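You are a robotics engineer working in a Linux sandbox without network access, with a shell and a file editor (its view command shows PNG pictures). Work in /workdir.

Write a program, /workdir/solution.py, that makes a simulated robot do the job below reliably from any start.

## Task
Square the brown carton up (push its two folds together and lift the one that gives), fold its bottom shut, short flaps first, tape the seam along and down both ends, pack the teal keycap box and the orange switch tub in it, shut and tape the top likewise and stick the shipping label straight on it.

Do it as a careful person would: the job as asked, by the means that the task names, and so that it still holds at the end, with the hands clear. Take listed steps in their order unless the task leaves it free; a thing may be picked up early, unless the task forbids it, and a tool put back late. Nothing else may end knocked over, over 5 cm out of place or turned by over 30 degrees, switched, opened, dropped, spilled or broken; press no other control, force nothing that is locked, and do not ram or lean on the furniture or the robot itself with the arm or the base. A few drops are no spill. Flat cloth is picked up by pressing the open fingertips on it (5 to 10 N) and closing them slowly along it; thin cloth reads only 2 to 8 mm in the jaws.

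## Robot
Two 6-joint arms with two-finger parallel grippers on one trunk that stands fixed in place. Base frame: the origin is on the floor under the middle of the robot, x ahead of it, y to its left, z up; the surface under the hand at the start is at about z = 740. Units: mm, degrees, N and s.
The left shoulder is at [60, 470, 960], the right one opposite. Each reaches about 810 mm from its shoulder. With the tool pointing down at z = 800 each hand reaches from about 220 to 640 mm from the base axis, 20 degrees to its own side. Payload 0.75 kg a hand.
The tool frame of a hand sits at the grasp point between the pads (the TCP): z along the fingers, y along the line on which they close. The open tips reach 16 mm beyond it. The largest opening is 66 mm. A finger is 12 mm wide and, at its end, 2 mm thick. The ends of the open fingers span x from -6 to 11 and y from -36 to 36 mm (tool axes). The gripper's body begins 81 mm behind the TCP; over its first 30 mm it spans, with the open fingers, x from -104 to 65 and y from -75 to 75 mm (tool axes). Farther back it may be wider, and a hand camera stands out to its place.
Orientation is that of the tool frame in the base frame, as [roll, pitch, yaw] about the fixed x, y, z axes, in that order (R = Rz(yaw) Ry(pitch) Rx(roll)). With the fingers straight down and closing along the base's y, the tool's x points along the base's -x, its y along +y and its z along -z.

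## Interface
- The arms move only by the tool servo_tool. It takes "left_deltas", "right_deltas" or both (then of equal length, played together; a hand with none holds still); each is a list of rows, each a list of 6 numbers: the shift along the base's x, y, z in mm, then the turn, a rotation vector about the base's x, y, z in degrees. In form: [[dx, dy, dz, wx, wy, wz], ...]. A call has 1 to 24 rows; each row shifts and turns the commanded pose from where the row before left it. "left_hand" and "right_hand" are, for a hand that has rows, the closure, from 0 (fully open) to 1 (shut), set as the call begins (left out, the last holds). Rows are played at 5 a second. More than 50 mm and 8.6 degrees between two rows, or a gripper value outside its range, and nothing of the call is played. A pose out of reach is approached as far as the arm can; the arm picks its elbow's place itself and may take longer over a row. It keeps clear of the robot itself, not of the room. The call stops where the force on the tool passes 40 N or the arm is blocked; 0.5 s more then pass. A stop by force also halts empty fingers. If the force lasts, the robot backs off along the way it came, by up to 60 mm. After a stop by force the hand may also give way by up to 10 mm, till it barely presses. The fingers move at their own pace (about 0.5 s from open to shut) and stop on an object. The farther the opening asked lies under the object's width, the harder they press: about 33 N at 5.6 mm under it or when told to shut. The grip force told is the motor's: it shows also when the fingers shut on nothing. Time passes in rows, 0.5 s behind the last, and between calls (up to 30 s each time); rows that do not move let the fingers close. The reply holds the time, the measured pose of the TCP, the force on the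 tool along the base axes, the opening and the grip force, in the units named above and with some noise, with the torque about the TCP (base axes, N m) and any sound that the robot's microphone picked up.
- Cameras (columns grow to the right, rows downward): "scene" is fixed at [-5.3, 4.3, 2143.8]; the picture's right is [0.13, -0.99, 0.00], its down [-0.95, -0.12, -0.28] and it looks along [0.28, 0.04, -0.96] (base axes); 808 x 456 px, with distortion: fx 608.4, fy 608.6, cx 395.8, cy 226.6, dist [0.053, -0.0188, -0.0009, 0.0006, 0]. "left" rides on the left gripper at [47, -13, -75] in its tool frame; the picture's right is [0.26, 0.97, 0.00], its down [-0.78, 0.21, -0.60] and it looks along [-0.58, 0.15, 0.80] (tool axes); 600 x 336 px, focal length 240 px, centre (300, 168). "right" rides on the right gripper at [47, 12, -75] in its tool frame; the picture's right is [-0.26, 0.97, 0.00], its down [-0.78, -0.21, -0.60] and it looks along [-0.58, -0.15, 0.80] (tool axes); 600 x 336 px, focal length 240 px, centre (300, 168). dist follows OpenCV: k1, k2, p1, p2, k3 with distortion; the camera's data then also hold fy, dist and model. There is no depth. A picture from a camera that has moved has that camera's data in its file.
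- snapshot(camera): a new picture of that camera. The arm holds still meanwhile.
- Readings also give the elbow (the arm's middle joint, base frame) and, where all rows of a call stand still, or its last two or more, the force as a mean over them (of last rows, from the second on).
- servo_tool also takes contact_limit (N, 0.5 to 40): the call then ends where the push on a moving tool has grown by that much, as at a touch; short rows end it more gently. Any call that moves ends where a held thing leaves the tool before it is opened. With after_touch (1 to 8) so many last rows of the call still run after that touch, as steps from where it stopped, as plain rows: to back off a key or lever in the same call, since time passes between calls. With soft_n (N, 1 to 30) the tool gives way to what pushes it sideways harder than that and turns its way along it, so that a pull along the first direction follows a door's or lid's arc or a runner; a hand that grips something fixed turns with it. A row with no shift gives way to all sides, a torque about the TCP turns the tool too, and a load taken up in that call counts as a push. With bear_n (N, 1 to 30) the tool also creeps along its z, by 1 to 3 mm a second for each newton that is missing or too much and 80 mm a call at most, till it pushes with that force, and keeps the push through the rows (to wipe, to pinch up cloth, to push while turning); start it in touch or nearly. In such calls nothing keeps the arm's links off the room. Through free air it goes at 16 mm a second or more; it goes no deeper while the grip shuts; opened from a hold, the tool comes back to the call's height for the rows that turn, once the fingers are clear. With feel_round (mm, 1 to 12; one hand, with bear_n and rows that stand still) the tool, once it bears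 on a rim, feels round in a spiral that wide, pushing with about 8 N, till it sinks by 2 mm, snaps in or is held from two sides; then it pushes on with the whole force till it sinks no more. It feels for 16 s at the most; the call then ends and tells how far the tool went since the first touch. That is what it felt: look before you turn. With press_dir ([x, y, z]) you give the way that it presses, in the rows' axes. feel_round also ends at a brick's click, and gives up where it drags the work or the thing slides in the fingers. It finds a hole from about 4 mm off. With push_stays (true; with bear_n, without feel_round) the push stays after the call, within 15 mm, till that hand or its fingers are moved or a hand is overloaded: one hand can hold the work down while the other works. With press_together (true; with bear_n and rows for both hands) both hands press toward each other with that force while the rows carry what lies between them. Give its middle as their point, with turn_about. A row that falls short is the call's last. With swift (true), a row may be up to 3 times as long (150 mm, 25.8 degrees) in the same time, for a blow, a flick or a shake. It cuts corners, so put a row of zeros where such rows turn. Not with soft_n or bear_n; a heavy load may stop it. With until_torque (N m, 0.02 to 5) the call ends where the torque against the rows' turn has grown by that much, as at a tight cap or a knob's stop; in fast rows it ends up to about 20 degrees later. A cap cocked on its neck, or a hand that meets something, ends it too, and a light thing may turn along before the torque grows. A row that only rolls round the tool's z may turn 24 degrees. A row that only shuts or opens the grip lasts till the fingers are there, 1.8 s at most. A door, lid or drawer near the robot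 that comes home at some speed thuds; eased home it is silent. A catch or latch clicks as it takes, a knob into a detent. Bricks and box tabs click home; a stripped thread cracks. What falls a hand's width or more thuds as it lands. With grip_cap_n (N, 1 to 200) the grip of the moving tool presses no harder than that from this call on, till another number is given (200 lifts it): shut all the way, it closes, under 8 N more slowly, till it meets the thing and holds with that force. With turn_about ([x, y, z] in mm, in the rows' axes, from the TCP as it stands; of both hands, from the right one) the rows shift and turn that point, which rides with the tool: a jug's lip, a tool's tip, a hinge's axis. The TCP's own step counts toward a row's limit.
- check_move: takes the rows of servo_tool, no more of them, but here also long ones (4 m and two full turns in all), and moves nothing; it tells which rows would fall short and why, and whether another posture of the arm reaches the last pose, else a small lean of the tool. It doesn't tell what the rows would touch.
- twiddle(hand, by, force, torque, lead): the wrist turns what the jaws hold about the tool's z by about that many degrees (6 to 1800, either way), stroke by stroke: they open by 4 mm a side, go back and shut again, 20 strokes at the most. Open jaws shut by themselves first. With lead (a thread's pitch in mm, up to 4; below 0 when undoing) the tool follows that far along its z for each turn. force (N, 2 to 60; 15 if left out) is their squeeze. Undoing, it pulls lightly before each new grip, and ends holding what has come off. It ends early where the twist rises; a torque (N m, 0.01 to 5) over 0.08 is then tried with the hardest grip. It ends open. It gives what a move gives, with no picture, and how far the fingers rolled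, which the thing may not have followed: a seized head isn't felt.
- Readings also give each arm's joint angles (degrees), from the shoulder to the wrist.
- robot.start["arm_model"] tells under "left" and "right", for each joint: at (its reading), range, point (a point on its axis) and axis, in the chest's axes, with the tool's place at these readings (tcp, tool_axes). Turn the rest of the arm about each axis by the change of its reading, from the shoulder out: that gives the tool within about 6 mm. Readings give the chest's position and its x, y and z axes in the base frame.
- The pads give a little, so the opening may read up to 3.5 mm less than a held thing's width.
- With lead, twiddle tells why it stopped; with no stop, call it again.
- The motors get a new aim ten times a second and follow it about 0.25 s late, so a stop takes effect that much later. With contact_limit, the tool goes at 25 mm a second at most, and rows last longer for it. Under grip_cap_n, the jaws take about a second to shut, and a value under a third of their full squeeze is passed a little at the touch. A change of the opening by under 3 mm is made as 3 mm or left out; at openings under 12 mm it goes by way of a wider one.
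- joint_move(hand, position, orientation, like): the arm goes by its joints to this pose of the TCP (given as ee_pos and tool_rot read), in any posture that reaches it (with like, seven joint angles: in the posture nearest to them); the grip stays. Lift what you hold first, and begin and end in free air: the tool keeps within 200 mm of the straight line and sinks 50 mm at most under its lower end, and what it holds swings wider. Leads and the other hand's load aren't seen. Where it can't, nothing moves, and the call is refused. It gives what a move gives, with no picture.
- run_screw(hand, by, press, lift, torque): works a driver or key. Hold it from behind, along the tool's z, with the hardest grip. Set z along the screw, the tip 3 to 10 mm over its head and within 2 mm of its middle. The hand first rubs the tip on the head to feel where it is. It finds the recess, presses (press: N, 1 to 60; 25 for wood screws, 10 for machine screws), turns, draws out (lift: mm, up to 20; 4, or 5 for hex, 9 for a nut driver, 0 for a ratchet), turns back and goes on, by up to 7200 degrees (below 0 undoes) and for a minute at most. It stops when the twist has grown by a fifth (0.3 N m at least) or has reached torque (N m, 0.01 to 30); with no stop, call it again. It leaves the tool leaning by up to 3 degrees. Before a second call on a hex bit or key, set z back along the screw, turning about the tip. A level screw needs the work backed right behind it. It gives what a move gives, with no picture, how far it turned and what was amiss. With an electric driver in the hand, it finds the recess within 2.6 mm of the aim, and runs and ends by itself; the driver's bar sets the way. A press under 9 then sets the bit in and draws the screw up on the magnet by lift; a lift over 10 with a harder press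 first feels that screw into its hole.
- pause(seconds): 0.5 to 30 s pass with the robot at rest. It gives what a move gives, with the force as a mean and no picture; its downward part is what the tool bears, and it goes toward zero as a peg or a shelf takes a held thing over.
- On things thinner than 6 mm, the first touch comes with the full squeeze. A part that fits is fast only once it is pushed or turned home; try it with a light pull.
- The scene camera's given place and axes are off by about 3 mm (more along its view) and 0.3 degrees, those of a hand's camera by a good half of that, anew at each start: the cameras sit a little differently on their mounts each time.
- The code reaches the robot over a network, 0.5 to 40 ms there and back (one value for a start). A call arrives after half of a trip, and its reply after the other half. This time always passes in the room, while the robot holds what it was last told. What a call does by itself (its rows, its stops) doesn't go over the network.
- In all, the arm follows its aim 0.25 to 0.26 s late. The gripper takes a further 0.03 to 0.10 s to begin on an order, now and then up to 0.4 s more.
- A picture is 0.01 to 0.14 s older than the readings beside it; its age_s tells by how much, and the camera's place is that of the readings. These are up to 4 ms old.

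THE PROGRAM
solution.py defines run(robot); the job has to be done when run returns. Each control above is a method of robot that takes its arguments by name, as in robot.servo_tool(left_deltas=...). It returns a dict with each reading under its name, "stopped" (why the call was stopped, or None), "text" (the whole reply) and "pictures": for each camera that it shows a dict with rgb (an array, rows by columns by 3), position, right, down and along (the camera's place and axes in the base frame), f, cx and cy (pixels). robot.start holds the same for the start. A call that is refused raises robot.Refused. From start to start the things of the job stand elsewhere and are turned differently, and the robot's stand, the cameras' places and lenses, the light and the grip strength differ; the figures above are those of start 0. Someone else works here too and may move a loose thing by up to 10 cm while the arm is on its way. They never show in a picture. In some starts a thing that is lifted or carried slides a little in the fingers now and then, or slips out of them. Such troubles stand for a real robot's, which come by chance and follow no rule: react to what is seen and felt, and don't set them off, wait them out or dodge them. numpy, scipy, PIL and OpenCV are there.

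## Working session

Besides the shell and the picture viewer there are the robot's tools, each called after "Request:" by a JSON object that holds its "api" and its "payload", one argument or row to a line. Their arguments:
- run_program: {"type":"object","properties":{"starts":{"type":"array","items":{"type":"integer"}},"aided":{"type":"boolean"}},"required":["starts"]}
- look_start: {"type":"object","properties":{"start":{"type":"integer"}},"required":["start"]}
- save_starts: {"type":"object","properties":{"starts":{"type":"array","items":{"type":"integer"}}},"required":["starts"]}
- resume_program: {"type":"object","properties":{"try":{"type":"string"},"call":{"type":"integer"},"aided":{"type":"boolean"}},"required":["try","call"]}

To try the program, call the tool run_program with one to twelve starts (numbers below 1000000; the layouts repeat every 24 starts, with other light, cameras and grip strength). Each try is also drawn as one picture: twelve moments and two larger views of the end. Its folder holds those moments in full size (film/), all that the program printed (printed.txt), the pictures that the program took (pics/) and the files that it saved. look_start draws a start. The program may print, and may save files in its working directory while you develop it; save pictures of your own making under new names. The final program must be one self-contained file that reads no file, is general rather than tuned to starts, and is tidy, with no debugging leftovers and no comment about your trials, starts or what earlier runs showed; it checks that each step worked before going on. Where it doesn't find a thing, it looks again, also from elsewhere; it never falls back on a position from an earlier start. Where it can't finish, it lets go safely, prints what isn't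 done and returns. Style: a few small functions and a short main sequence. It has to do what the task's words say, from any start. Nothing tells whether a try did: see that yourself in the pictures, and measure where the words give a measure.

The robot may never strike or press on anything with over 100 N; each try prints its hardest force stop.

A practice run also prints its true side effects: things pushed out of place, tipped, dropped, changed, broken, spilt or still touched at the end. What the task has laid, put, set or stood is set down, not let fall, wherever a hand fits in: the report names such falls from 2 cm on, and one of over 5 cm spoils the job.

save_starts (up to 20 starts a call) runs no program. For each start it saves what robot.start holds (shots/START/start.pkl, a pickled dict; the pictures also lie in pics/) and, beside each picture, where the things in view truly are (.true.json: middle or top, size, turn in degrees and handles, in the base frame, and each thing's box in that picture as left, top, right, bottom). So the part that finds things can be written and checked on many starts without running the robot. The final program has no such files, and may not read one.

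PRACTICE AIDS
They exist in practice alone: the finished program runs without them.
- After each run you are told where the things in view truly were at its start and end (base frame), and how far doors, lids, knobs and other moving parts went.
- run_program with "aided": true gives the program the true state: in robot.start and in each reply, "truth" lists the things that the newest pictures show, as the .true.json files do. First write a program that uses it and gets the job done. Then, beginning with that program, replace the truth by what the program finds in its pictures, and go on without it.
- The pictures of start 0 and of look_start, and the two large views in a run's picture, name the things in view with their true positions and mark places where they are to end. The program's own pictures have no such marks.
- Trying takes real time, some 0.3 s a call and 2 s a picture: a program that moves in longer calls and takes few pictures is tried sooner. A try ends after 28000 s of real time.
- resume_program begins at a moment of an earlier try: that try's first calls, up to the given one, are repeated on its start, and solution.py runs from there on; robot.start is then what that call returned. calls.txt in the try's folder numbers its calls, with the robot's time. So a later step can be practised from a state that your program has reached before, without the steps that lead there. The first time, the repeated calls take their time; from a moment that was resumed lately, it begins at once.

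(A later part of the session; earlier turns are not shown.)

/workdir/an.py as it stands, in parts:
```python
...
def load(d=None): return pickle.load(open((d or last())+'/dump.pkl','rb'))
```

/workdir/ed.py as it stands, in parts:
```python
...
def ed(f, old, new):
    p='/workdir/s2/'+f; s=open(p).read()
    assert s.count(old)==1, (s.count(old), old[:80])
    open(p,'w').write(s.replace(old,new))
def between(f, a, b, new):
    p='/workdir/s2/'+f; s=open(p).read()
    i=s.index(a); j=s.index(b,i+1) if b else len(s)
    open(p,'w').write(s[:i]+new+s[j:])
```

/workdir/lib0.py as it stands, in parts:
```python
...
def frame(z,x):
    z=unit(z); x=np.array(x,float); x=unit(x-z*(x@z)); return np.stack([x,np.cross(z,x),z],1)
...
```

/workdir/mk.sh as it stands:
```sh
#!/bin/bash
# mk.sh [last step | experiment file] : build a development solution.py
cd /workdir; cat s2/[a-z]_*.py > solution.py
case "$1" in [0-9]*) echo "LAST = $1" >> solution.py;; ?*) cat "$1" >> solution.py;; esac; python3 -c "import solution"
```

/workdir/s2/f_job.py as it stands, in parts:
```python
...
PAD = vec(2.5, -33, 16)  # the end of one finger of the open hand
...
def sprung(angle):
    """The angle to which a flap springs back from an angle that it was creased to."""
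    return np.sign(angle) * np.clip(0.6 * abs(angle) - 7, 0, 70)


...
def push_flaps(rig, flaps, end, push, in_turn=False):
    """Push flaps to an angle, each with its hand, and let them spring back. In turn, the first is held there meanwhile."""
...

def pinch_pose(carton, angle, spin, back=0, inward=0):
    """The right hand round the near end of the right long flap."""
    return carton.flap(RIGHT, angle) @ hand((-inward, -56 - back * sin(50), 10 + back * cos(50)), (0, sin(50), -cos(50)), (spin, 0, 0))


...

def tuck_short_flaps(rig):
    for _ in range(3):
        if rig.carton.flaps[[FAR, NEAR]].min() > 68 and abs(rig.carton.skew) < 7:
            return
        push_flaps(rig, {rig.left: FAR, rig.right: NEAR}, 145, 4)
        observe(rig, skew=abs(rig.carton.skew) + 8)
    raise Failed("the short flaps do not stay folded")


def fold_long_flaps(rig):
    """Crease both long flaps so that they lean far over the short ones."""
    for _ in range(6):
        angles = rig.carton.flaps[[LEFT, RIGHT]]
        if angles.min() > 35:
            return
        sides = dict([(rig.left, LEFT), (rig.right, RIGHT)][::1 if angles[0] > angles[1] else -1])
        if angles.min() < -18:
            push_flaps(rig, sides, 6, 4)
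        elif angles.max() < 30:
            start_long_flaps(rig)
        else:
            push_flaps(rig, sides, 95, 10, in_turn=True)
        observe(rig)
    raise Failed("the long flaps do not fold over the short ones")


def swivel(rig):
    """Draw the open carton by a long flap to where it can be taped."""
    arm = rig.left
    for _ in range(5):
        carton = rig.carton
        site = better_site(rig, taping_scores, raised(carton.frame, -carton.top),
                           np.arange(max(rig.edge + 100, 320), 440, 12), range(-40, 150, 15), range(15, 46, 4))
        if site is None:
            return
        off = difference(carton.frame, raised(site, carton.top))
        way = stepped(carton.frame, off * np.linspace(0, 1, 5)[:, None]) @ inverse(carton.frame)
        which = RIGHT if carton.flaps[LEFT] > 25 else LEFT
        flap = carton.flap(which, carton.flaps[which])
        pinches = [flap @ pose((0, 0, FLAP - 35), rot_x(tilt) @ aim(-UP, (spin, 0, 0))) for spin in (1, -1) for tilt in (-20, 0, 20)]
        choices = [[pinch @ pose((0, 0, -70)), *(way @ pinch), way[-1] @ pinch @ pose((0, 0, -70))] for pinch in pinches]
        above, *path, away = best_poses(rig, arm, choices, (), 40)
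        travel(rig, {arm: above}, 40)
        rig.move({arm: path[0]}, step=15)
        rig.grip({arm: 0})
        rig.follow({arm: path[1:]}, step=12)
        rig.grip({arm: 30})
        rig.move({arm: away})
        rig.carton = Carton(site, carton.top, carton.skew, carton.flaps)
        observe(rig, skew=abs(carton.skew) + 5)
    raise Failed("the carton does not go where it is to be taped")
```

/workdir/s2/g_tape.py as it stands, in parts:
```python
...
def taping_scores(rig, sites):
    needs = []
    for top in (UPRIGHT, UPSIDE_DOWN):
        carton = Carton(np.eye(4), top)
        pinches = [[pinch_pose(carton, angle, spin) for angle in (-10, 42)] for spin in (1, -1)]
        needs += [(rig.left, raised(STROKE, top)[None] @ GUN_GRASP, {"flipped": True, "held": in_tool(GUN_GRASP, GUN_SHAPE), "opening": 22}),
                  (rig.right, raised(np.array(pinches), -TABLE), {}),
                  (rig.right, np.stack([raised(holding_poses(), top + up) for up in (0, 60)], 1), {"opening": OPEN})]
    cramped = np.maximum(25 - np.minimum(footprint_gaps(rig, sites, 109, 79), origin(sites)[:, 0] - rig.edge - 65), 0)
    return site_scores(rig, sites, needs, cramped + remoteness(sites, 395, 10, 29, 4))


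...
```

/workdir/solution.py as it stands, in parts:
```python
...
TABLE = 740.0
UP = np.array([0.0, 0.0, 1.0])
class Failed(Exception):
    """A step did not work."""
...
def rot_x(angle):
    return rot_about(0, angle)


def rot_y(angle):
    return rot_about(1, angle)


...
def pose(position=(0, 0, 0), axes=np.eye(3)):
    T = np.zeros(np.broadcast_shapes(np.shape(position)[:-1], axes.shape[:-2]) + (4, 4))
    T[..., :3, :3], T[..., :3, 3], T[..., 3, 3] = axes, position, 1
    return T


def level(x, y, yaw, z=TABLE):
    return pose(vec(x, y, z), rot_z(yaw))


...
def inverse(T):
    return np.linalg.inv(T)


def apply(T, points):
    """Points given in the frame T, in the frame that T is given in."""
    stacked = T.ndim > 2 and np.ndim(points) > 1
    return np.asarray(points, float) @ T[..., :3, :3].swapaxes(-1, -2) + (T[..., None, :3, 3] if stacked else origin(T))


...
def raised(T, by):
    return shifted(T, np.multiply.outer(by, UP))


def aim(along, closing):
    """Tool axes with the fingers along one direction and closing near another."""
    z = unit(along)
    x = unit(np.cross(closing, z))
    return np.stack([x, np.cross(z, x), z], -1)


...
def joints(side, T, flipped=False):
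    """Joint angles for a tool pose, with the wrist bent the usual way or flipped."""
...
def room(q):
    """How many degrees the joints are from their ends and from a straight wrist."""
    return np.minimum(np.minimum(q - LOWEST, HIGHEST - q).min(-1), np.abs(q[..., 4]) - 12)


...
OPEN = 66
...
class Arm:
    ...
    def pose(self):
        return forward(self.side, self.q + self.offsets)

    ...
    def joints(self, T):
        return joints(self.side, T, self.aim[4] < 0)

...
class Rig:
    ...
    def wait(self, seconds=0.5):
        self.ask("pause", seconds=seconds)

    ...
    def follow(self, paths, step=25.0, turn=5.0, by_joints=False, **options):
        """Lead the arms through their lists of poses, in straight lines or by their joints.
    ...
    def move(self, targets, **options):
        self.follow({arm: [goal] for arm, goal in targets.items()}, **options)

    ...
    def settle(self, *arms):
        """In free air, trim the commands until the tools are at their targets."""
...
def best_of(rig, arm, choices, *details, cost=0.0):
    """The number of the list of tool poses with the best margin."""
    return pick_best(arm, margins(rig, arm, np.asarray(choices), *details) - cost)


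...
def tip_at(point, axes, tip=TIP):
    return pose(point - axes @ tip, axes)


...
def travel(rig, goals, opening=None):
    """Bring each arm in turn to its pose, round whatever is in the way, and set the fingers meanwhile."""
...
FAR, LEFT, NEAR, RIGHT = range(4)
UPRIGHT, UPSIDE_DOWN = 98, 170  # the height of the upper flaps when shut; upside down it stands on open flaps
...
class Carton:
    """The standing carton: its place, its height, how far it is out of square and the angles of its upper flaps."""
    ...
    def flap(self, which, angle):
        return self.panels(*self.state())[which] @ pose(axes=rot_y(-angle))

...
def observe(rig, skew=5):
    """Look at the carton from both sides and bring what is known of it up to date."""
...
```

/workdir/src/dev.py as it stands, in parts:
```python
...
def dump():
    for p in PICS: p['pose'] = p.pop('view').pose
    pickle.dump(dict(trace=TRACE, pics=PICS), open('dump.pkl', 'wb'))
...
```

```bash
cd /workdir; cat lg.sh; ls runs | tail -20; ./lg.sh 72 | cut -c1-190 | grep -v '^find\|^site\|^furn' | head -150
```

```text
#!/bin/bash
# lg.sh RUN [start] : brief logs of a run;  V=1 verbose; FROM=regex skips up to it
for d in /workdir/runs/0$1_start${2:-*} /workdir/runs/$1_start${2:-*}; do [ -d $d ] || continue; echo "--- ${d##*/}"
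if [ -n "$V" ]; then cat $d/log.txt; else grep -v '^ ' $d/log.txt; fi | sed -n "/${FROM:-.}/,\$p" | sed -e 's/\. / /g; s/\.\]/]/g; s/  */ /g; s/\[ /[/g; s/ \]/]/g; s/ w6[56]\.[0-9]//g; s/ w0\.[0-9]//g; s/_scores:[0-9]*//; s/ margins//; s/== STAGE/==/' | cut -c1-${W:-200}; done
068_start8
069_start0
069_start1
069_start3
069_start4
069_start5
069_start6
070_start1
071_start0
071_start2
071_start3
071_start4
071_start5
071_start6
072_start0
072_start2
072_start3
072_start4
072_start5
072_start6
--- 072_start0
== survey call 69 t 109 cpu 20
== clear_table call 111 t 160 cpu 22
slide clearance 31.0 6 7 [393 160 -67] [363 85 -100]
fold miss [1.5 0.3] span 374.3
fold miss [1.3 1.7] span 361.7
fold miss [1.9 1.8] span 360.6
gain 11.3
carton #174 P31 q0.27 [363 143 82 8 33 -1 1 -3] true [363 146 83 8 32 -2 0 -1]
== square_up call 175 t 268 cpu 29
carton #190 P34 q0.33 [367 150 84 2 90 -3 69 -3] true [367 151 84 2 89 -1 69 -1]
carton #202 P37 q0.31 [358 37 32 4 91 -1 69 -1] true [357 38 31 3 89 -1 69 -1]
MOVED brown carton ([301.0, 105.0, 861.0], 216) [267.0, 100.0, 861.0] #217 start_long_flaps:1471 [array([102, -88, 109], dtype=int32), array([-66, -164, 110], dtype=int32)]
MOVED brown carton back wall ([389.0, -21.0, 862.0], 216) [347.0, -31.0, 861.0] #217 start_long_flaps:1471 [array([14, 37, 108], dtype=int32), array([-154, -38, 109], dtype=int32)]
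carton #226 P40 q0.27 [299 54 42 2 77 -2 87 22] true [299 54 41 2 75 -1 88 20]
plan start_long_flaps:1467 l 3
MOVED brown carton ([244.0, 125.0, 861.0], 243) [218.0, 141.0, 861.0] #244 start_long_flaps:1472 [array([103, -66, 83], dtype=int32), array([-51, -184, 115], dtype=int32)]
MOVED brown carton back wall ([355.0, 19.0, 863.0], 243) [355.0, 72.0, 861.0] #244 start_long_flaps:1472 [array([-7, 39, 81], dtype=int32), array([-162, -78, 113], dtype=int32)]
carton #252 P43 q0.29 [283 110 69 2 77 -2 89 22] true [282 112 69 3 76 -1 88 21]
[66 18 105.4 -67 11.4 49.3]
TROUBLE fold_flaps the right arm does not reach [319 22 941] #256 [('rows_needed', 255), ('leg', 248)]
carton #265 P46 q0.28 [283 110 69 2 77 0 88 21] true [282 112 69 3 76 -1 88 21]
carton #277 P49 q0.30 [358 36 32 4 81 0 86 21] true [357 35 31 3 76 -0 88 21]
plan start_long_flaps:1467 l 3
carton #301 P52 q0.30 [304 58 39 2 78 0 88 22] true [302 59 39 2 76 -0 88 21]
MOVED brown carton ([249.0, 129.0, 861.0], 316) [224.0, 147.0, 861.0] #317 start_long_flaps:1472 [array([101, -68, 83], dtype=int32), array([-54, -181, 114], dtype=int32)]
carton #325 P55 q0.27 [292 109 63 0 79 0 88 23] true [289 109 63 3 76 -0 88 21]
MOVED brown carton back wall ([353.0, 87.0, 861.0], 342) [337.0, 125.0, 863.0] #343 start_long_flaps:1472 [array([-16, 42, 80], dtype=int32), array([-118, -120, 113], dtype=int32)]
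carton #351 P58 q0.30 [252 140 90 3 81 -2 90 23] true [253 140 90 3 76 -0 88 22]
[61.1 26 95.6 59 10.7 -93.3]
TROUBLE fold_flaps the right arm does not reach [321 69 928] #357 [('rows_needed', 255), ('leg', 248)]
carton #366 P61 q0.28 [252 140 89 2 80 -4 93 24] true [252 141 90 2 76 -0 89 21]
carton #378 P64 q0.29 [356 35 31 3 82 1 87 19] true [354 34 31 2 76 -1 86 18]
plan start_long_flaps:1467 l 2
MOVED brown carton ([303.0, 104.0, 861.0], 391) [270.0, 98.0, 861.0] #392 start_long_flaps:1471 [array([99, -90, 107], dtype=int32), array([-70, -163, 114], dtype=int32)]
MOVED brown carton back wall ([390.0, -22.0, 863.0], 391) [350.0, -33.0, 861.0] #392 start_long_flaps:1471 [array([12, 35, 105], dtype=int32), array([-157, -37, 112], dtype=int32)]
carton #401 P67 q0.28 [300 48 41 4 79 -1 87 22] true [299 50 41 2 76 -1 88 21]
MOVED brown carton back wall ([356.0, 15.0, 862.0], 413) [355.0, 63.0, 861.0] #414 start_long_flaps:1472 [array([-9, 36, 81], dtype=int32), array([-163, -82, 111], dtype=int32)]
carton #422 P70 q0.29 [277 113 72 3 79 0 89 22] true [277 113 73 3 76 -1 88 22]
[65 15.8 103.3 -39.7 10.9 19.1]
TROUBLE fold_flaps the right arm does not reach [318 26 966] #424 [('rows_needed', 255), ('leg', 248)]
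carton #433 P73 q0.28 [278 113 72 2 79 1 88 22] true [277 113 73 3 76 -1 88 22]
carton #445 P76 q0.30 [359 35 31 4 81 2 87 22] true [357 34 31 2 76 0 88 22]
plan start_long_flaps:1467 l 2
carton #469 P79 q0.28 [309 55 41 5 80 2 86 23] true [308 55 41 2 76 -0 88 22]
MOVED brown carton back wall ([355.0, 15.0, 861.0], 482) [356.0, 60.0, 861.0] #483 start_long_flaps:1472 [array([-3, 40, 83], dtype=int32), array([-153, -75, 111], dtype=int32)]
carton #491 P82 q0.26 [289 99 64 3 79 -1 89 23] true [287 101 64 3 76 -0 88 22]
MOVED brown carton back wall ([352.0, 84.0, 862.0], 507) [329.0, 128.0, 861.0] #508 start_long_flaps:1472 [array([-26, 29, 80], dtype=int32), array([-116, -131, 111], dtype=int32)]
carton #516 P85 q0.29 [248 132 91 4 80 -3 91 24] true [250 133 90 2 77 -0 88 22]
[60.7 24.7 97.8 64.8 11.1 -99.7]
TROUBLE fold_flaps the right arm does not reach [318 61 928] #519 [('rows_needed', 255), ('leg', 248)]
TROUBLE run the right arm does not reach [318 61 928] #522 [('rows_needed', 255), ('leg', 248)]
--- 072_start2
== survey call 69 t 111 cpu 22
== clear_table call 115 t 168 cpu 24
slide clearance 22.0 15 20 [519 265 -175] [489 190 -175] [414 115 -133]
slide clearance 42.0 9 13 [489 190 -168] [429 115 -125]
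fold miss [1.6 1.5] span 375.4
fold miss [0.6 2.1] span 360.0
fold miss [0.9 2.4] span 359.4
fold miss [1.4 -1] span 374.7
fold miss [0.3 -0.5] span 359.5
fold miss [1 -1] span 359.2
gain 11.6
plan stand_up:1353 l -3
TROUBLE square_up a move fell short (stopped in row 6 (left hand): the force on the tool passed its limit at 40 N #187 [('square_up', 1373), ('stand_up', 1364)]
carton #199 P33 q0.13 [411 137 -91 9 85 -11 90 92] true [405 133 -92 9 -0 -1 34 -3]
carton #205 P36 q0.15 [408 144 -92 10 88 79 90 4] true [405 133 -92 9 -0 -1 34 -3]
TROUBLE square_up the carton is not to be seen standing #205 [('observe', 995)]
carton #215 P39 q0.13 [411 147 -92 8 89 92 92 86] true [405 133 -92 9 -0 -1 34 -3]
carton #221 P42 q0.11 [416 145 -90 8 87 82 89 90] true [405 133 -92 9 -0 -1 34 -3]
TROUBLE square_up the carton is not to be seen standing #221 [('observe', 995)]
carton #231 P45 q0.15 [411 145 -92 7 89 -12 90 91] true [405 133 -92 9 -0 -1 34 -3]
carton #237 P48 q0.12 [485 346 -116 0 85 89 89 85] true [405 133 -92 9 -0 -1 34 -3]
TROUBLE square_up the carton is not to be seen standing #237 [('observe', 995)]
TROUBLE run the carton is not to be seen standing #241 [('run', 2032), ('observe', 995)]
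--- 072_start3
== survey call 69 t 109 cpu 21
== clear_table call 115 t 160 cpu 23
slide clearance 41.0 8 8 [400 190 -114] [370 115 -100]
fold miss [1.7 1.7] span 374.7
fold miss [0.6 2.5] span 360.3
fold miss [1.4 -1] span 373.1
fold miss [0.9 0.4] span 360.7
fold miss [1.8 0.3] span 359.9
gain 10.7
carton #181 P31 q0.26 [372 150 87 10 33 -2 0 -4] true [374 150 86 9 32 -3 0 -1]
== square_up call 182 t 272 cpu 30
carton #197 P34 q0.33 [375 159 86 2 90 0 69 -4] true [377 160 86 2 91 -1 70 -1]
carton #209 P37 q0.33 [386 9 27 3 92 1 71 -2] true [387 9 27 2 91 -1 69 -1]
plan start_long_flaps:1467 l -9
MOVED brown carton ([326.0, 84.0, 861.0], 223) [286.0, 77.0, 861.0] #224 start_long_flaps:1471 [array([98, -98, 107], dtype=int32), array([-71, -161, 114], dtype=int32)]
carton #233 P40 q0.33 [318 21 38 4 77 -1 87 17] true [319 21 38 2 76 -1 87 18]
carton #255 P43 q0.30 [303 69 68 3 77 -3 87 25] true [302 70 68 2 77 -1 89 23]
[61.3 10.6 110.9 -52.2 9.7 32.3]
TROUBLE fold_flaps the right arm does not reach [336 -21 966] #260 [('rows_needed', 255), ('leg', 248)]
carton #269 P46 q0.30 [302 69 68 1 76 -3 86 22] true [302 70 68 2 77 -1 89 23]
carton #281 P49 q0.34 [384 8 27 5 80 1 88 22] true [384 7 27 3 77 -1 88 22]
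plan start_long_flaps:1467 l -9
MOVED brown carton ([328.0, 86.0, 861.0], 295) [293.0, 83.0, 861.0] #296 start_long_flaps:1471 [array([92, -100, 107], dtype=int32), array([-72, -163, 115], dtype=int32)]
MOVED brown carton back wall ([407.0, -46.0, 861.0], 295) [368.0, -51.0, 861.0] #296 start_long_flaps:1471 [array([13, 31, 107], dtype=int32), array([-151, -31, 115], dtype=int32)]
carton #305 P52 q0.35 [329 33 38 3 76 1 88 19] true [329 32 38 2 76 -1 88 21]
carton #329 P55 q0.31 [303 82 63 1 77 -3 87 23] true [303 83 64 2 77 -1 89 23]
carton #354 P58 q0.34 [266 104 90 4 80 -4 89 25] true [268 105 90 2 77 -1 88 23]
[59 21.6 105.2 110.3 7.6 -152.2]
TROUBLE fold_flaps the right arm does not reach [332 32 926] #362 [('rows_needed', 255), ('leg', 248)]
carton #371 P61 q0.34 [267 103 91 3 78 -4 89 22] true [269 105 91 3 75 -1 88 20]
carton #383 P64 q0.32 [385 5 28 4 81 1 88 20] true [384 4 27 2 75 -1 88 20]
plan start_long_flaps:1467 l -8
MOVED brown carton ([333.0, 84.0, 861.0], 398) [311.0, 111.0, 861.0] #399 start_long_flaps:1472 [array([78, -84, 73], dtype=int32), array([-79, -166, 113], dtype=int32)]
MOVED brown carton back wall ([406.0, -51.0, 861.0], 398) [390.0, -21.0, 861.0] #399 start_long_flaps:1472 [array([5, 50, 73], dtype=int32), array([-152, -31, 113], dtype=int32)]
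MOVED brown carton ([311.0, 111.0, 861.0], 399) [285.0, 131.0, 861.0] #400 start_long_flaps:1472 [array([100, -110, 59], dtype=int32), array([-57, -193, 114], dtype=int32)]
MOVED brown carton back wall ([390.0, -21.0, 861.0], 399) [375.0, 7.0, 861.0] #400 start_long_flaps:1472 [array([21, 21, 59], dtype=int32), array([-136, -61, 114], dtype=int32)]
carton #407 P67 q0.32 [327 73 41 3 80 0 90 23] true [328 74 40 2 77 -1 89 23]
carton #431 P70 q0.29 [295 107 63 0 78 -1 88 23] true [297 108 65 2 77 -1 88 24]
MOVED brown carton back wall ([352.0, 87.0, 864.0], 447) [334.0, 125.0, 864.0] #448 start_long_flaps:1472 [array([-18, 41, 77], dtype=int32), array([-106, -126, 109], dtype=int32)]
carton #456 P73 q0.34 [268 135 90 3 79 -4 90 27] true [270 136 90 3 77 -1 89 24]
[61.2 26 97.6 85.6 5.2 -126.1]
TROUBLE fold_flaps the right arm does not reach [334 64 926] #464 [('rows_needed', 255), ('leg', 248)]
carton #473 P76 q0.31 [271 135 91 2 77 -6 89 23] true [272 136 90 2 75 -1 88 20]
carton #485 P79 q0.32 [383 5 28 4 80 2 87 20] true [382 4 27 2 75 -1 88 20]
plan start_long_flaps:1467 l -9
MOVED brown carton ([328.0, 82.0, 861.0], 499) [296.0, 80.0, 861.0] #500 start_long_flaps:1471 [array([93, -99, 106], dtype=int32), array([-74, -162, 115], dtype=int32)]
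MOVED brown carton back wall ([406.0, -50.0, 861.0], 499) [371.0, -54.0, 861.0] #500 start_long_flaps:1471 [array([15, 32, 106], dtype=int32), array([-152, -30, 115], dtype=int32)]
MOVED brown carton ([279.0, 94.0, 861.0], 504) [266.0, 33.0, 861.0] #505 observe:989 [array([75, 81, 294], dtype=int32), array([79, -257, 293], dtype=int32)]
MOVED brown carton back wall ([361.0, -36.0, 861.0], 504) [384.0, -65.0, 861.0] #505 observe:989 [array([-6, 211, 294], dtype=int32), array([-2, -127, 293], dtype=int32)]
carton #509 P82 q0.31 [328 -18 52 3 74 -2 90 19] true [329 -17 53 3 75 -1 89 20]
plan start_long_flaps:1467 l -8
carton #533 P85 q0.32 [301 18 69 1 79 -2 89 27] true [301 19 69 2 79 -1 89 27]
[56.4 4 120.1 -38.5 3.9 14.9]
TROUBLE fold_flaps the right arm does not reach [337 -69 966] #536 [('rows_needed', 255), ('leg', 248)]
TROUBLE run the right arm does not reach [337 -69 966] #539 [('rows_needed', 255), ('leg', 248)]
--- 072_start4
== survey call 69 t 111 cpu 25
== clear_table call 111 t 158 cpu 26
slide clearance 36.0 11 15 [501 220 -52] [456 145 -60] [411 70 -100]
slide clearance 36.0 7 10 [471 160 -54] [411 85 -92]
slide clearance 55.0 3 3 [426 100 -85]
slide clearance 55.0 2 1 [411 70 -101]
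fold miss [1.2 0.3] span 374.4
fold miss [0.7 -0.2] span 360.4
fold miss [0.9 -0.3] span 360.9
gain 10.5
carton #205 P37 q0.30 [422 130 78 12 27 -4 0 -3] true [421 130 77 10 26 -2 -0 -1]
== square_up call 206 t 320 cpu 39
carton #221 P40 q0.36 [426 135 76 2 71 -3 87 -2] true [425 135 76 2 72 -1 88 -1]
carton #233 P43 q0.32 [408 8 24 4 74 -2 86 1] true [407 7 23 3 71 -1 88 -1]
plan start_long_flaps:1467 l -7
MOVED brown carton ([356.0, 86.0, 861.0], 246) [299.0, 84.0, 861.0] #247 start_long_flaps:1471 [array([87, -106, 109], dtype=int32), array([-83, -155, 112], dtype=int32)]
MOVED brown carton back wall ([421.0, -53.0, 861.0], 246) [360.0, -56.0, 861.0] #247 start_long_flaps:1471 [array([22, 32, 109], dtype=int32), array([-148, -16, 112], dtype=int32)]
```

```bash
cd /workdir; for s in 4 6; do ./lg.sh 72 $s | grep '^carton\|^==\|TROUBLE\|^gun\|^seam\|^cut\|^---' | sed -e 's/^carton #\([0-9]*\) P[0-9]* q\([0-9.]*\) .* true/\1 \2/' | cut -c1-150 | tr '\n' ';' | cut -c1-2600; echo; done; ./lg.sh 72 5 | tail -8; cat ed.py
```

```text
--- 072_start4;== survey call 69 t 111 cpu 25;== clear_table call 111 t 158 cpu 26;205 0.30 [421 130 77 10 26 -2 -0 -1];== square_up call 206 t 320 cpu 39;221 0.36 [425 135 76 2 72 -1 88 -1];233 0.32 [407 7 23 3 71 -1 88 -1];256 0.34 [330 23 34 2 73 -1 88 17];282 0.17 [302 43 53 3 0 -1 88 22];288 0.23 [302 43 53 3 0 -1 88 21];311 0.19 [281 96 75 3 76 -1 88 0];317 0.20 [280 96 75 3 76 -1 88 0];TROUBLE fold_flaps the carton is not to be seen standing #317 [('fold_long_flaps', 1499), ('observe', 995)];327 0.19 [281 96 75 3 76 -1 88 0];333 0.20 [281 96 76 3 76 -1 88 0];TROUBLE fold_flaps the carton is not to be seen standing #333 [('observe', 995)];343 0.20 [281 96 76 3 76 -1 88 0];356 0.23 [282 97 74 3 77 -1 88 21];368 0.33 [397 16 23 2 77 -0 87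 20];392 0.32 [374 72 27 3 86 -0 89 28];416 0.34 [336 125 39 2 79 -0 88 28];440 0.35 [335 129 42 2 87 -0 89 46];457 0.32 [376 92 44 3 90 1 90 52];474 0.34 [417 59 45 2 90 1 90 53];491 0.34 [460 27 45 2 90 2 90 53];TROUBLE fold_flaps the long flaps do not fold over the short ones #491 [('fold_flaps', 1894), ('fold_long_flaps', 1500)];501 0.33 [460 27 45 2 90 2 90 53];513 0.33 [408 4 23 2 87 1 89 53];530 0.34 [411 -3 20 2 89 48 89 53];== fold_flaps call 531 t 1270 cpu 418;TROUBLE tape_seam the robot refused a move: it found no way there; nothing moved #545 [('tape_seam', 1732), ('take_gun', 1615)];554 0.40 [434 -133 13 2 89 47 89 53];566 0.34 [428 -50 23 3 89 47 89 53];578 0.34 [399 18 38 3 89 48 89 53];590 0.33 [403 18 33 2 89 48 89 53];602 0.34 [402 19 31 3 89 48 89 53];614 0.33 [400 19 33 3 89 48 89 53];TROUBLE tape_seam the carton does not go where it is to be taped #614 [('tape_seam', 1729), ('swivel', 1527)];623 0.34 [400 19 33 3 89 48 89 53];

--- 072_start6;== survey call 69 t 109 cpu 21;== clear_table call 109 t 157 cpu 23;187 0.29 [367 141 84 8 33 -3 -0 -1];== square_up call 188 t 288 cpu 33;203 0.34 [370 146 84 2 72 -1 86 -1];215 0.33 [369 7 27 2 71 -1 86 -1];237 0.32 [303 27 38 2 73 -1 88 17];262 0.32 [293 71 57 2 78 -1 89 24];287 0.31 [255 119 88 3 78 -1 88 24];TROUBLE fold_flaps the right arm does not reach [315 47 941] #292 [('rows_needed', 255), ('leg', 248)];301 0.30 [255 119 88 3 78 -1 88 24];313 0.33 [366 5 27 2 77 -1 88 23];335 0.31 [334 59 35 2 79 -1 90 28];359 0.32 [297 105 51 2 79 -1 89 28];385 0.32 [296 110 53 2 84 -1 90 45];402 0.34 [336 89 52 2 87 1 89 53];418 0.36 [377 65 52 2 90 2 90 53];434 0.34 [384 58 56 2 89 48 89 53];TROUBLE fold_flaps the long flaps do not fold over the short ones #434 [('fold_flaps', 1894), ('fold_long_flaps', 1500)];444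 0.33 [384 58 56 2 89 48 89 53];456 0.25 [349 -7 60 3 89 48 89 44];468 0.34 [364 25 27 2 89 48 89 49];== fold_flaps call 469 t 1021 cpu 246;TROUBLE tape_seam the robot refused a move: it found no way there; nothing moved #485 [('tape_seam', 1732), ('take_gun', 1615)];494 0.36 [375 -51 25 2 88 48 88 49];

slide clearance 37.0 11 12 [423 235 -111] [378 160 -105] [363 85 -100]
find flat carton m0.83 q0.29 [365 87] -99 err [0.6 -1.9] -0.9
site squaring [365.9 87.8] -100 [16, 10, 11, 11] score -1 here -1
fold miss [1.5 -0.8] span 378.3
fold miss [1.3 -1.6] span 362.2
fold miss [1.5 0] span 361.4
gain 12.2
carton #199 P35 q0.12 [333 166 73 20 37 -3 -31 2] 
# ed(file, old, new): replace exactly once in s2/
def ed(f, old, new):
    p='/workdir/s2/'+f; s=open(p).read()
    assert s.count(old)==1, (s.count(old), old[:80])
    open(p,'w').write(s.replace(old,new))
def between(f, a, b, new):
    p='/workdir/s2/'+f; s=open(p).read()
    i=s.index(a); j=s.index(b,i+1) if b else len(s)
    open(p,'w').write(s[:i]+new+s[j:])
```

```bash
cd /workdir; cp -r s2 s2_072; python3 - <<'E'
from ed import *
between('f_job.py','def pinch_pose(','def tuck_short_flaps(','''def straddle(carton, side, x, angle, off=3, up=0, back=0):
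    """Choices for an open hand with its inner finger on its long flap; with the flap shut, the other is beside the wall."""
    point = apply(carton.flap(LEFT if side > 0 else RIGHT, angle), (off, -side * x, 56)) + up * UP
    return np.array([tip_at(point, carton.frame[:3, :3] @ rot_x(-20 * side) @ aim(-UP, (0, side * spin, 0)) @ rot_y(lean), PAD * (1, spin, 1))
                     for spin in (1, -1) for lean in (-20, -10, 0, 10, 20)]) @ pose((0, 0, -back))


def straddle_choices(carton, side, x):
    return np.stack([straddle(carton, side, x, *station) for station in ((90,), (90, 3, 0, 110), (0, 18), (0, 18, 50))], 1)


def crease_long_flaps(rig):
    """Fold the long flaps flat in turn. The other hand holds down what is in the way and keeps the carton from sliding.

    One short flap stays caught at its corner, and the long flap at that corner comes first."""
    carton = rig.carton
    x, angles = 57 if carton.flaps[FAR] < carton.flaps[NEAR] else -57, dict(zip(rig.arms, carton.flaps[[LEFT, RIGHT]]))
    caught = -np.sign(x) * (1 if carton.top == UPSIDE_DOWN else -1)
    first, second = sorted(rig.arms, key=lambda arm: -angles[arm] - 6 * arm.side * caught)
    best = {arm: best_of(rig, arm, straddle_choices(carton, arm.side, x), (), OPEN) for arm in rig.arms}

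    def at(arm, *station, **more):
        return straddle(carton, arm.side, x, *station, **more)[best[arm]]

    travel(rig, {second: at(second, 90, back=110), first: at(first, angles[first], 18, 50)}, OPEN)
    rig.move({second: at(second, 90, back=30)})
    rig.settle(second)
    rig.move({second: at(second, 90)}, step=8)
    for arm in (first, second):
        if arm is second:
            rig.follow({arm: [at(arm, 90, back=110), at(arm, angles[arm], 18, 50)]}, step=15)
        rig.move({arm: at(arm, angles[arm], 18)})
        rig.follow({arm: [(at(arm, angle), -min(i, 4) * carton.flap(LEFT if arm.side > 0 else RIGHT, angle)[:3, 0])
                          for i, angle in enumerate(np.linspace(angles[arm], 93, 10))]}, step=10, batch=4)
    rig.wait()
    rig.follow({arm: [at(arm, angle, 20) for angle in (80, 65, 50)] + [at(arm, 50, 20, 50)] for arm in rig.arms}, step=14)
    carton.flaps[:] = 88, sprung(95), 88, sprung(95)


''')
between('f_job.py','def fold_long_flaps(','def swivel(','''def fold_long_flaps(rig):
    """Crease both long flaps so that they lean far over the short ones."""
    for _ in range(6):
        lowest = rig.carton.flaps[[LEFT, RIGHT]].min()
        if lowest > 35:
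            return
        if lowest < -18:
            push_flaps(rig, {rig.left: LEFT, rig.right: RIGHT}, 6, 4)
        else:
            crease_long_flaps(rig)
        observe(rig)
    raise Failed("the long flaps do not fold over the short ones")


''')
ed('g_tape.py','''        pinches = [[pinch_pose(carton, angle, spin) for angle in (-10, 42)] for spin in (1, -1)]
''','')
ed('g_tape.py','''                  (rig.right, raised(np.array(pinches), -TABLE), {}),
''','''                  *((arm, raised(straddle_choices(carton, arm.side, x), -TABLE), {"opening": OPEN}) for arm in rig.arms for x in (-57, 57)),
''')
E
./mk.sh 4
cat > t9.py <<'E'
import solution as S, numpy as np
np.set_printoptions(suppress=True,precision=1,linewidth=200)
c=S.Carton(S.level(390,10,29),170)
for side in (1,-1):
  for x in (57,-57):
    ch=S.straddle_choices(c,side,x)
    print(side,x,S.room(S.joints(side,ch)).min(1))
  T=S.inverse(c.frame)@ch[2,0]; print([S.apply(T,(2.5,y,16)) for y in (33,-33)], T[:3,2])
  T=S.inverse(c.frame)@ch[7,0]; print([S.apply(T,(2.5,y,16)) for y in (33,-33)], T[:3,2])
E
python3 t9.py
```

```text
1 57 [34.3 34.1 37.5 43.8 40.  40.6 43.5 37.3 34.  34.3]
1 -57 [40.5 36.1 34.7 36.9 41.9 41.7 36.8 34.7 36.2 40.7]
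[array([-57. ,  83. , -22.6]), array([-57.,  21.,  -0.])] [ 0.  -0.3 -0.9]
[array([-57.,  21.,  -0.]), array([-57. ,  83. , -22.6])] [ 0.  -0.3 -0.9]
-1 57 [-4.8 -4.8 -4.8  1.5 -0.3 31.6 13.9 -4.8 -4.8 -4.8]
-1 -57 [-4.8 -0.8 -2.  -2.6 -2.9 26.3 41.3 40.2 21.7 -4.8]
[array([-57. , -83. , -22.6]), array([-57., -21.,  -0.])] [-0.   0.3 -0.9]
[array([-57., -21.,  -0.]), array([-57. , -83. , -22.6])] [-0.   0.3 -0.9]
```

Request:
{"api": "resume_program", "payload": {
  "try": "072_start0",
  "call": 175,
  "aided": true
}}

```text
start 0: the program ran to its end; ended at 362 s after 54 calls; force stops 0; side effects: none; picture: runs/073_start0/film.png
truly, at the start (base frame, mm): teal keycap box middle [318.0, -242.0, 756.0], turned 125.0 degrees; brown carton inside top [330.0, 211.0, 818.0], turned -69.0 degrees; orange switch tub middle [425.0, -81.0, 771.0], turned -147.0 degrees; shipping label middle [541.0, -128.0, 815.0], turned -92.0 degrees; brown carton left wall middle [357.0, 254.0, 748.0], turned to 2.0 degrees (shut 90.0, open 0.0); brown carton back bottom flap middle [342.0, 56.0, 751.0], turned to 0.0 degrees (shut 90.0, open 0.0); brown carton left bottom flap middle [282.0, 225.0, 748.0], turned to 0.0 degrees (shut 90.0, open 0.0); brown carton left top flap middle [431.0, 282.0, 748.0], turned to 0.0 degrees (shut 90.0, open 0.0); brown carton front bottom flap middle [289.0, 196.0, 742.0], turned to 0.0 degrees (shut 90.0, open 0.0); brown carton front top flap middle [446.0, 255.0, 742.0], turned to 0.0 degrees (shut 90.0, open 0.0); brown carton back wall middle [420.0, 85.0, 751.0], turned to 178.0 degrees (shut 90.0, open 0.0); brown carton back top flap middle [499.0, 115.0, 751.0], turned to 0.0 degrees (shut 90.0, open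 0.0); label feeder middle [574.0, -129.0, 777.0], turned -92.0 degrees; blue tape gun middle [443.0, 502.0, 769.0], turned 17.0 degrees; carton leaflet middle [741.0, 226.0, 873.0], turned -94.0 degrees
truly, at the end (base frame, mm): brown carton middle [344.0, 72.0, 861.0], turned -145.0 degrees; teal keycap box middle [324.0, -341.0, 756.0], turned 0.0 degrees; brown carton inside top [387.0, 9.0, 901.0], turned -145.0 degrees; orange switch tub middle [482.0, -341.0, 771.0], turned 170.0 degrees; shipping label middle [541.0, -128.0, 815.0], turned -92.0 degrees; brown carton front bottom flap middle [361.0, 47.0, 931.0], turned to 51.9 degrees (shut 90.0, open 0.0); brown carton back bottom flap middle [411.0, -37.0, 935.0], turned to 42.9 degrees (shut 90.0, open 0.0); brown carton right bottom flap middle [329.0, -34.0, 904.0], turned to 88.6 degrees (shut 90.0, open 0.0); brown carton left bottom flap middle [440.0, 47.0, 904.0], turned to 88.8 degrees (shut 90.0, open 0.0); brown carton right wall middle [297.0, -54.0, 861.0], turned to 87.4 degrees (shut 90.0, open 0.0); brown carton back wall middle [426.0, -58.0, 861.0], turned to 92.6 degrees (shut 90.0, open 0.0); brown carton left wall middle [473.0, 67.0, 861.0], turned to 87.4 degrees (shut 90.0, open 0.0); brown carton front top flap middle [344.0, 71.0, 778.0], turned to 2.1 degrees (shut 90.0, open 0.0); brown carton right top flap middle [297.0, -54.0, 782.0], turned to -0.0 degrees (shut 90.0, open 0.0); brown carton back top flap middle [426.0, -58.0, 778.0], turned to 0.3 degrees (shut 90.0, open 0.0); label feeder middle [574.0, -129.0, 777.0], turned -92.0 degrees
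truly, parts that move: brown carton left wall turns from 90 (shut) to 0 (open) degrees: 2 at the start, 2 to 97 on the way, 87.4 at the end; brown carton back bottom flap turns from 90 (shut) to 0 (open) degrees: 0 at the start, -2.4 to 83.9 on the way, 42.9 at the end; brown carton left bottom flap turns from 90 (shut) to 0 (open) degrees: 0 at the start, 0 to 131.4 on the way, 88.8 at the end; brown carton left top flap turns from 90 (shut) to 0 (open) degrees: 0 at the start, 0 to 0.5 on the way, 0.3 at the end; brown carton front bottom flap turns from 90 (shut) to 0 (open) degrees: 0 at the start, -3.8 to 90 on the way, 51.9 at the end; brown carton front top flap turns from 90 (shut) to 0 (open) degrees: 0 at the start, -3.2 to 8 on the way, 2.1 at the end; brown carton back wall turns from 90 (shut) to 0 (open) degrees: 178 at the start, 83 to 178 on the way, 92.6 at the end; brown carton back top flap turns from 90 (shut) to 0 (open) degrees: 0 at the start, -0.5 to 11.4 on the way, 0.3 at the end
```

```bash
cd /workdir; ls runs | tail -1; V=1 FROM=swivel ./lg.sh 73 | grep -v PIC | cut -c1-170 | sed -n 8,70p
```

```text
073_start0
 #196 swivel:1521 l[334 72 1014] e[-1 -1 -1] F[0 1 -4] w30.2 bw=92 lbf=90 lw=87 rbf=68 rw=87
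 plan observe:989 l 19
 plan observe:989 r 19
 #197 observe:989 l[352 175 1153] e[-1 0 -2] F[7 -4 5] bw=92 lbf=90 lw=87 rbf=68 rw=87
 #198 observe:989 r[350 -164 1154] e[0 0 -2] F[0 0 -4] bw=92 lbf=90 lw=87 rbf=68 rw=87
 #199 observe:989 bw=92 lbf=90 lw=87 rbf=68 rw=87
carton #202 P3 q0.29 [382 5 36 3 92 -1 67 1] true [381 7 35 2 90 -1 68 -1]
site taping [380 5] 35 [0, 18, 18, 19, 19, 20, 17, 18, 18, 19, 19, 20] score -1 here -1
 plan crease_long_flaps:1457 l 18
 plan crease_long_flaps:1457 r 19
 #203 crease_long_flaps:1462 r[371 -119 1015] e[-1 -1 0] F[1 0 3] bw=92 lbf=90 lw=87 rbf=68 rw=87
 #204 crease_long_flaps:1462 l[256 79 1014] e[-1 1 -1] F[3 -8 1] bw=92 lbf=90 lw=87 rbf=68 rw=87
 #205 crease_long_flaps:1463 r[369 -87 939] e[2 1 -2] F[1 0 2] bw=92 lbf=90 lw=87 rbf=68 rw=87
 #206 crease_long_flaps:1464 r[367 -88 940] e[0 0 -1] F[6 6 0] bw=92 lbf=90 lw=87 rbf=68 rw=87
 #207 crease_long_flaps:1464 r[369 -88 943] e[2 0 2] F[2 1 -4] bw=92 lbf=90 lw=87 rbf=68 rw=87
 #208 crease_long_flaps:1464 r[365 -89 940] e[-3 0 -1] F[6 6 0] bw=92 lbf=90 lw=87 rbf=68 rw=87
 #209 crease_long_flaps:1465 r[364 -79 915] e[-2 -2 1] F[2 0 4] bw=92 lbf=90 lw=87 rbf=78 rw=87
 #210 crease_long_flaps:1469 l[257 78 966] e[0 0 1] F[0 0 1] bw=92 lbf=90 lw=87 rbf=78 rw=87
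 #211 crease_long_flaps:1470 l[270 57 964] e[-32 41 55] F[-4 8 -1] bw=92 fbf=4 lbf=87 lw=87 rbf=79 rw=87
 #212 crease_long_flaps:1470 l[281 42 962] e[-21 25 52] F[-6 11 2] btf=6 bw=91 fbf=17 lbf=86 lw=88 rbf=79 rw=88
 #213 crease_long_flaps:1470 l[291 27 957] e[-10 10 47] F[-8 12 10] bbf=3 btf=11 bw=91 fbf=28 ftf=-3 lbf=86 lw=88 rbf=80 rw=88
 #214 crease_long_flaps:1470 l[300 16 935] e[-2 -1 26] F[-3 6 5] btf=6 bw=92 fbf=60 lbf=88 lw=87 rbf=86 rw=87
 #215 crease_long_flaps:1470 l[302 14 914] e[0 -3 5] F[0 0 7] btf=3 bw=92 fbf=84 ftf=4 lbf=89 lw=87 rbf=89 rw=87
 #216 crease_long_flaps:1468 r[405 -138 1016] e[-4 -2 -1] F[-8 -5 -3] bw=92 fbf=87 ftf=4 lbf=89 lw=87 rbf=89 rw=87
 #217 crease_long_flaps:1469 r[405 -139 966] e[-4 -2 0] F[0 0 3] bw=92 fbf=87 ftf=4 lbf=89 lw=87 rbf=89 rw=87
 #218 crease_long_flaps:1470 r[390 -116 963] e[25 -39 53] F[1 -6 2] bbf=11 bw=92 fbf=89 ftf=6 lbf=89 lw=87 rbf=89 rw=87
 #219 crease_long_flaps:1470 r[370 -86 943] e[4 -9 32] F[2 -2 7] bbf=51 bw=92 fbf=90 ftf=8 lbf=89 lw=87 rbf=89 rw=87
 #220 crease_long_flaps:1470 r[363 -78 915] e[-2 -1 5] F[2 1 7] bbf=83 bw=92 fbf=90 ftf=7 lbf=89 lw=87 rbf=89 rw=87
 #221 crease_long_flaps:1472 bbf=83 bw=92 fbf=90 ftf=7 lbf=89 lw=87 rbf=89 rw=87
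 #222 crease_long_flaps:1473 l[285 38 1009] e[-2 0 -2] F[0 0 -3] r[379 -99 1011] e[-2 -1 -1] F[0 -1 -4] bbf=42 bw=92 fbf=51 lbf=88 lw=87 rbf=88 rw=87
 plan observe:989 l 19
 plan observe:989 r 19
 #223 observe:989 l[355 175 1154] e[0 0 -1] F[0 0 -4] bbf=42 bw=92 fbf=51 lbf=88 lw=87 rbf=88 rw=87
 #224 observe:989 r[354 -165 1154] e[1 -1 -2] F[0 0 -3] bbf=42 bw=92 fbf=51 lbf=88 lw=87 rbf=88 rw=87
 #225 observe:989 bbf=42 bw=92 fbf=51 lbf=88 lw=87 rbf=88 rw=87
carton #228 P6 q0.33 [383 8 35 5 86 51 87 45] true [382 9 35 2 89 52 89 43]
 #229 stage:2008 bbf=42 bw=92 fbf=51 lbf=88 lw=87 rbf=88 rw=87
== fold_flaps call 229 t 362 cpu 20
```

```bash
cd /workdir; for s in 2 5; do V=1 FROM=^gain ./lg.sh 72 $s | grep -v PIC | grep 'stand_up\|^---\|wedge' | cut -c1-190 | head -24; done; V=1 ./lg.sh 72 4 | grep -A3 'take_gun' | grep slip | cut -c1-120
```

```text
--- 072_start2
 #170 wedge_open:1339 r[392 80 914] e[2 2 17] F[0 -5 15] bw=89 lw=90 rw=90
 #171 wedge_open:1340 l[434 303 818] e[0 1 -3] F[3 0 -4] bw=90 lw=89 rw=89
 #172 wedge_open:1341 l[338 319 831] e[1 0 -2] F[4 0 -4] bw=90 lw=89 rw=89
 #173 wedge_open:1342 l[334 302 791] e[-1 0 -1] F[-3 1 3] bw=90 lw=89 rw=89
 #174 wedge_open:1343 l[330 266 790] e[-32 42 -4] F[2 4 -5] bw=90 lbf=24 lw=89 rw=89
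 #175 wedge_open:1343 l[351 236 790] e[-12 12 -4] F[-6 8 -3] bw=90 lbf=65 lw=89 rw=89
 #176 wedge_open:1343 l[365 227 793] e[2 3 -1] F[-4 4 0] bw=92 lbf=65 lw=87 rw=87
 #177 wedge_open:1345 l[337 319 831] e[0 0 -1] F[-1 0 -3] bw=92 lbf=33 lw=87 rw=87
 #178 wedge_open:1346 r[388 70 932] e[-3 0 -2] F[0 2 -1] bw=100 fbf=-3 lbf=33 lw=80 rw=80
 #179 wedge_open:1347 r[384 30 980] e[1 0 -2] F[5 14 1] bw=100 fbf=-3 lbf=33 lw=80 rw=80
plan stand_up:1353 l -3
 plan stand_up:1353 r 8
 route stand_up:1360 l 4 15
 #180 stand_up:1360 l[422 301 935] e[-2 0 -1] F[-4 0 2] bw=100 fbf=-3 lbf=33 lw=80 rw=80
 route stand_up:1360 r 4 16
 #181 stand_up:1360 r[372 0 960] e[-1 27 24] F[4 5 -4] bw=100 fbf=-3 lbf=33 lw=80 rw=80
 #182 stand_up:1360 r[375 -28 933] e[2 -2 -2] F[1 0 2] bw=100 fbf=-3 lbf=33 lw=80 rw=80
 #183 stand_up:1361 l[423 301 833] e[-1 0 -1] F[-4 0 4] r[374 -28 828] e[1 -2 -2] F[-3 -3 4] bw=100 fbf=-3 lbf=33 lw=80 rw=80
 #184 stand_up:1362 l[421 265 832] e[4 8 -2] F[4 12 -4] r[389 11 828] e[9 -6 -3] F[-5 -16 6] bw=99 fbf=-3 lbf=33 lw=80 rw=80
 #185 stand_up:1363 l[414 258 934] e[-10 1 51] F[6 6 -2] r[380 14 930] e[-7 -4 47] F[4 -2 -5] bw=95 lbf=44 lw=84 rw=84
 #186 stand_up:1363 l[431 257 904] e[6 0 21] F[-3 7 25] r[399 11 889] e[12 -7 5] F[-5 -16 7] bw=90 lbf=35 lw=90 rw=90
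 #187 stand_up:1364 l[433 255 896] e[8 -8 28] F[3 0 -3] r[401 9 875] e[16 -3 7] F[-1 0 -2] STOP stopped in row 6 (left hand): the force on the tool passed its limit at 40 N (the readings are
TROUBLE square_up a move fell short (stopped in row 6 (left hand): the force on the tool passed its limit at 40 N #187 [('square_up', 1373), ('stand_up', 1364)]
--- 072_start5
 #174 wedge_open:1339 r[356 91 913] e[-2 1 15] F[1 0 14] bw=89 lw=90 rw=90
 #175 wedge_open:1340 l[403 315 818] e[-4 3 -3] F[1 0 -5] bw=90 lw=89 rw=89
 #176 wedge_open:1341 l[311 335 832] e[1 4 -1] F[4 0 -5] bw=90 lw=89 rw=89
 #177 wedge_open:1342 l[305 317 792] e[-2 4 0] F[-2 1 4] bw=90 lw=89 rw=89
 #178 wedge_open:1343 l[302 281 791] e[-32 45 -3] F[3 5 -5] bw=90 lbf=21 lw=89 rw=89
 #179 wedge_open:1343 l[322 246 792] e[-12 11 -2] F[-4 3 -4] bw=91 lbf=55 lw=88 rw=88
 #180 wedge_open:1343 l[338 241 794] e[4 6 0] F[-5 3 2] bw=92 lbf=60 lw=87 rw=87
 #181 wedge_open:1345 l[308 333 831] e[-2 2 -2] F[-1 -1 -4] bw=92 lbf=28 lw=87 rw=87
 #182 wedge_open:1346 r[353 80 932] e[-2 -1 -1] F[5 13 0] bw=102 fbf=-4 lbf=28 lw=77 rw=77
 #183 wedge_open:1347 r[347 40 986] e[1 0 3] F[5 13 1] bw=102 fbf=-4 lbf=28 lw=77 rw=77
 plan stand_up:1353 l 8
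 plan stand_up:1353 r 8
 route stand_up:1360 l 4 16
 #184 stand_up:1360 l[395 315 931] e[-1 4 -4] F[-2 0 2] bw=102 fbf=-4 lbf=28 lw=77 rw=77
 route stand_up:1360 r 4 16
 #185 stand_up:1360 r[293 37 972] e[-46 53 37] F[4 6 -4] bw=102 fbf=-4 lbf=28 lw=77 rw=77
 #186 stand_up:1360 r[339 -14 937] e[-1 1 2] F[1 1 3] bw=102 fbf=-4 lbf=28 lw=77 rw=77
 #187 stand_up:1361 l[396 316 833] e[1 4 0] F[-5 0 4] r[339 -16 831] e[-1 -1 1] F[-2 -3 4] bw=102 fbf=-4 lbf=28 lw=77 rw=77
 #188 stand_up:1362 l[395 280 831] e[7 13 -2] F[6 17 -5] r[354 23 830] e[7 -6 0] F[-9 -23 6] bw=103 fbf=-5 lbf=28 lw=76 rw=76
 #189 stand_up:1363 l[389 275 938] e[-6 7 55] F[6 9 0] r[345 26 932] e[-9 -3 48] F[3 -2 -5] bw=91 ftf=8 lbf=29 lw=88 rw=88
 #190 stand_up:1363 l[400 275 888] e[5 7 5] F[-3 9 10] r[355 30 893] e[1 1 9] F[-5 -11 7] bw=83 ftf=8 lbf=28 lw=96 rw=96
 #191 stand_up:1364 l[395 276 869] e[-1 3 1] F[-2 0 1] r[354 21 870] e[1 -2 2] F[4 4 -5] bw=86 ftf=5 lbf=28 lw=93 rw=93
 #192 stand_up:1365 l[391 318 932] e[-2 1 -2] F[5 0 -4] r[337 -19 934] e[1 0 -1] F[4 3 -5] bw=103 fbf=-4 lbf=28 lw=76 rw=76
 #542 take_gun:1609 l[455 403 913] e[-2 119 -401] F[6 2 -7] w22.1 slip[8 1 0] fbf=47 ftf=-6 lbf=88 rbf=88
 #543 take_gun:1609 l[453 295 1294] e[-4 11 -20] F[-4 3 -9] w21.8 slip[14 0 -2] fbf=47
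 #544 take_gun:1609 l[457 284 1309] e[0 0 -5] F[-5 3 -9] w21.8 slip[14 -1 -2] 
 #546 withdraw:1026 l[456 285 1375] e[-1 0 -5] F[-5 2 -12] w21.9 slip[14 -1 -2] 
 #547 withdraw:1025 r[276 -572 1002] e[-1 -1 -3] F[1 0 0] slip[14 -1 -2] 
 #548 withdraw:1026 r[271 -571 1069] e[0 -2 -3] F[0 0 -4] slip[14 -1 -2] 
```

```bash
cd /workdir; ls runs/072_start5 runs/072_start5/film | head -40 | tr '\n' ' '; python3 - <<'E'
import pickle,cv2,numpy as np
ims=[]
for run,idx in (('072_start5',(35,36,37)),('072_start2',(33,34,35))):
    try: P=pickle.load(open(f'runs/{run}/dump.pkl','rb'))['pics']
    except Exception as e: print(run,e); continue
    ims.append(np.hstack([cv2.resize(cv2.imdecode(P[i]['rgb'],1)[...,::-1],(533,300)) for i in idx]))
cv2.imwrite('v/a.png',np.vstack(ims))
E
ls runs/072_start5/pics | tail -4
```

```text
runs/072_start5: calls.txt film film.png log.txt pics printed.txt solution.py state_108.60.pkl state_177.50.pkl  runs/072_start5/film: 00_0s.png 01_18s.png 02_48s.png 03_69s.png 04_100s.png 05_128s.png 06_154s.png 07_181s.png 08_205s.png 09_235s.png 10_293s.png 11_333s.png 072_start5 [Errno 2] No such file or directory: 'runs/072_start5/dump.pkl'
234_left.json
234_left.png
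235_right.json
235_right.png
```

```bash
cd /workdir; ls runs/072_start5/pics | grep png | tail -7 | tr '\n' ' '; tail -5 runs/072_start5/calls.txt | cut -c1-100; python3 - <<'E'
import pickle,cv2,numpy as np,glob
a=[cv2.resize(cv2.imread(f),(533,300)) for f in sorted(glob.glob('runs/072_start5/pics/*.png'))[-3:]]
P=pickle.load(open(f'runs/072_start2/dump.pkl','rb'))['pics']
b=[cv2.resize(cv2.imdecode(P[i]['rgb'],1)[...,::-1],(533,300)) for i in (33,34,35)]
cv2.imwrite('v/a.png',np.vstack([np.hstack(a),np.hstack(b)]))
E
```

```text
177_left.png 226_scene.png 227_left.png 228_right.png 233_scene.png 234_left.png 235_right.png 201 331.8 s servo_tool
202 332.8 s pause
203 332.8 s snapshot
204 332.9 s snapshot
205 332.9 s snapshot
```

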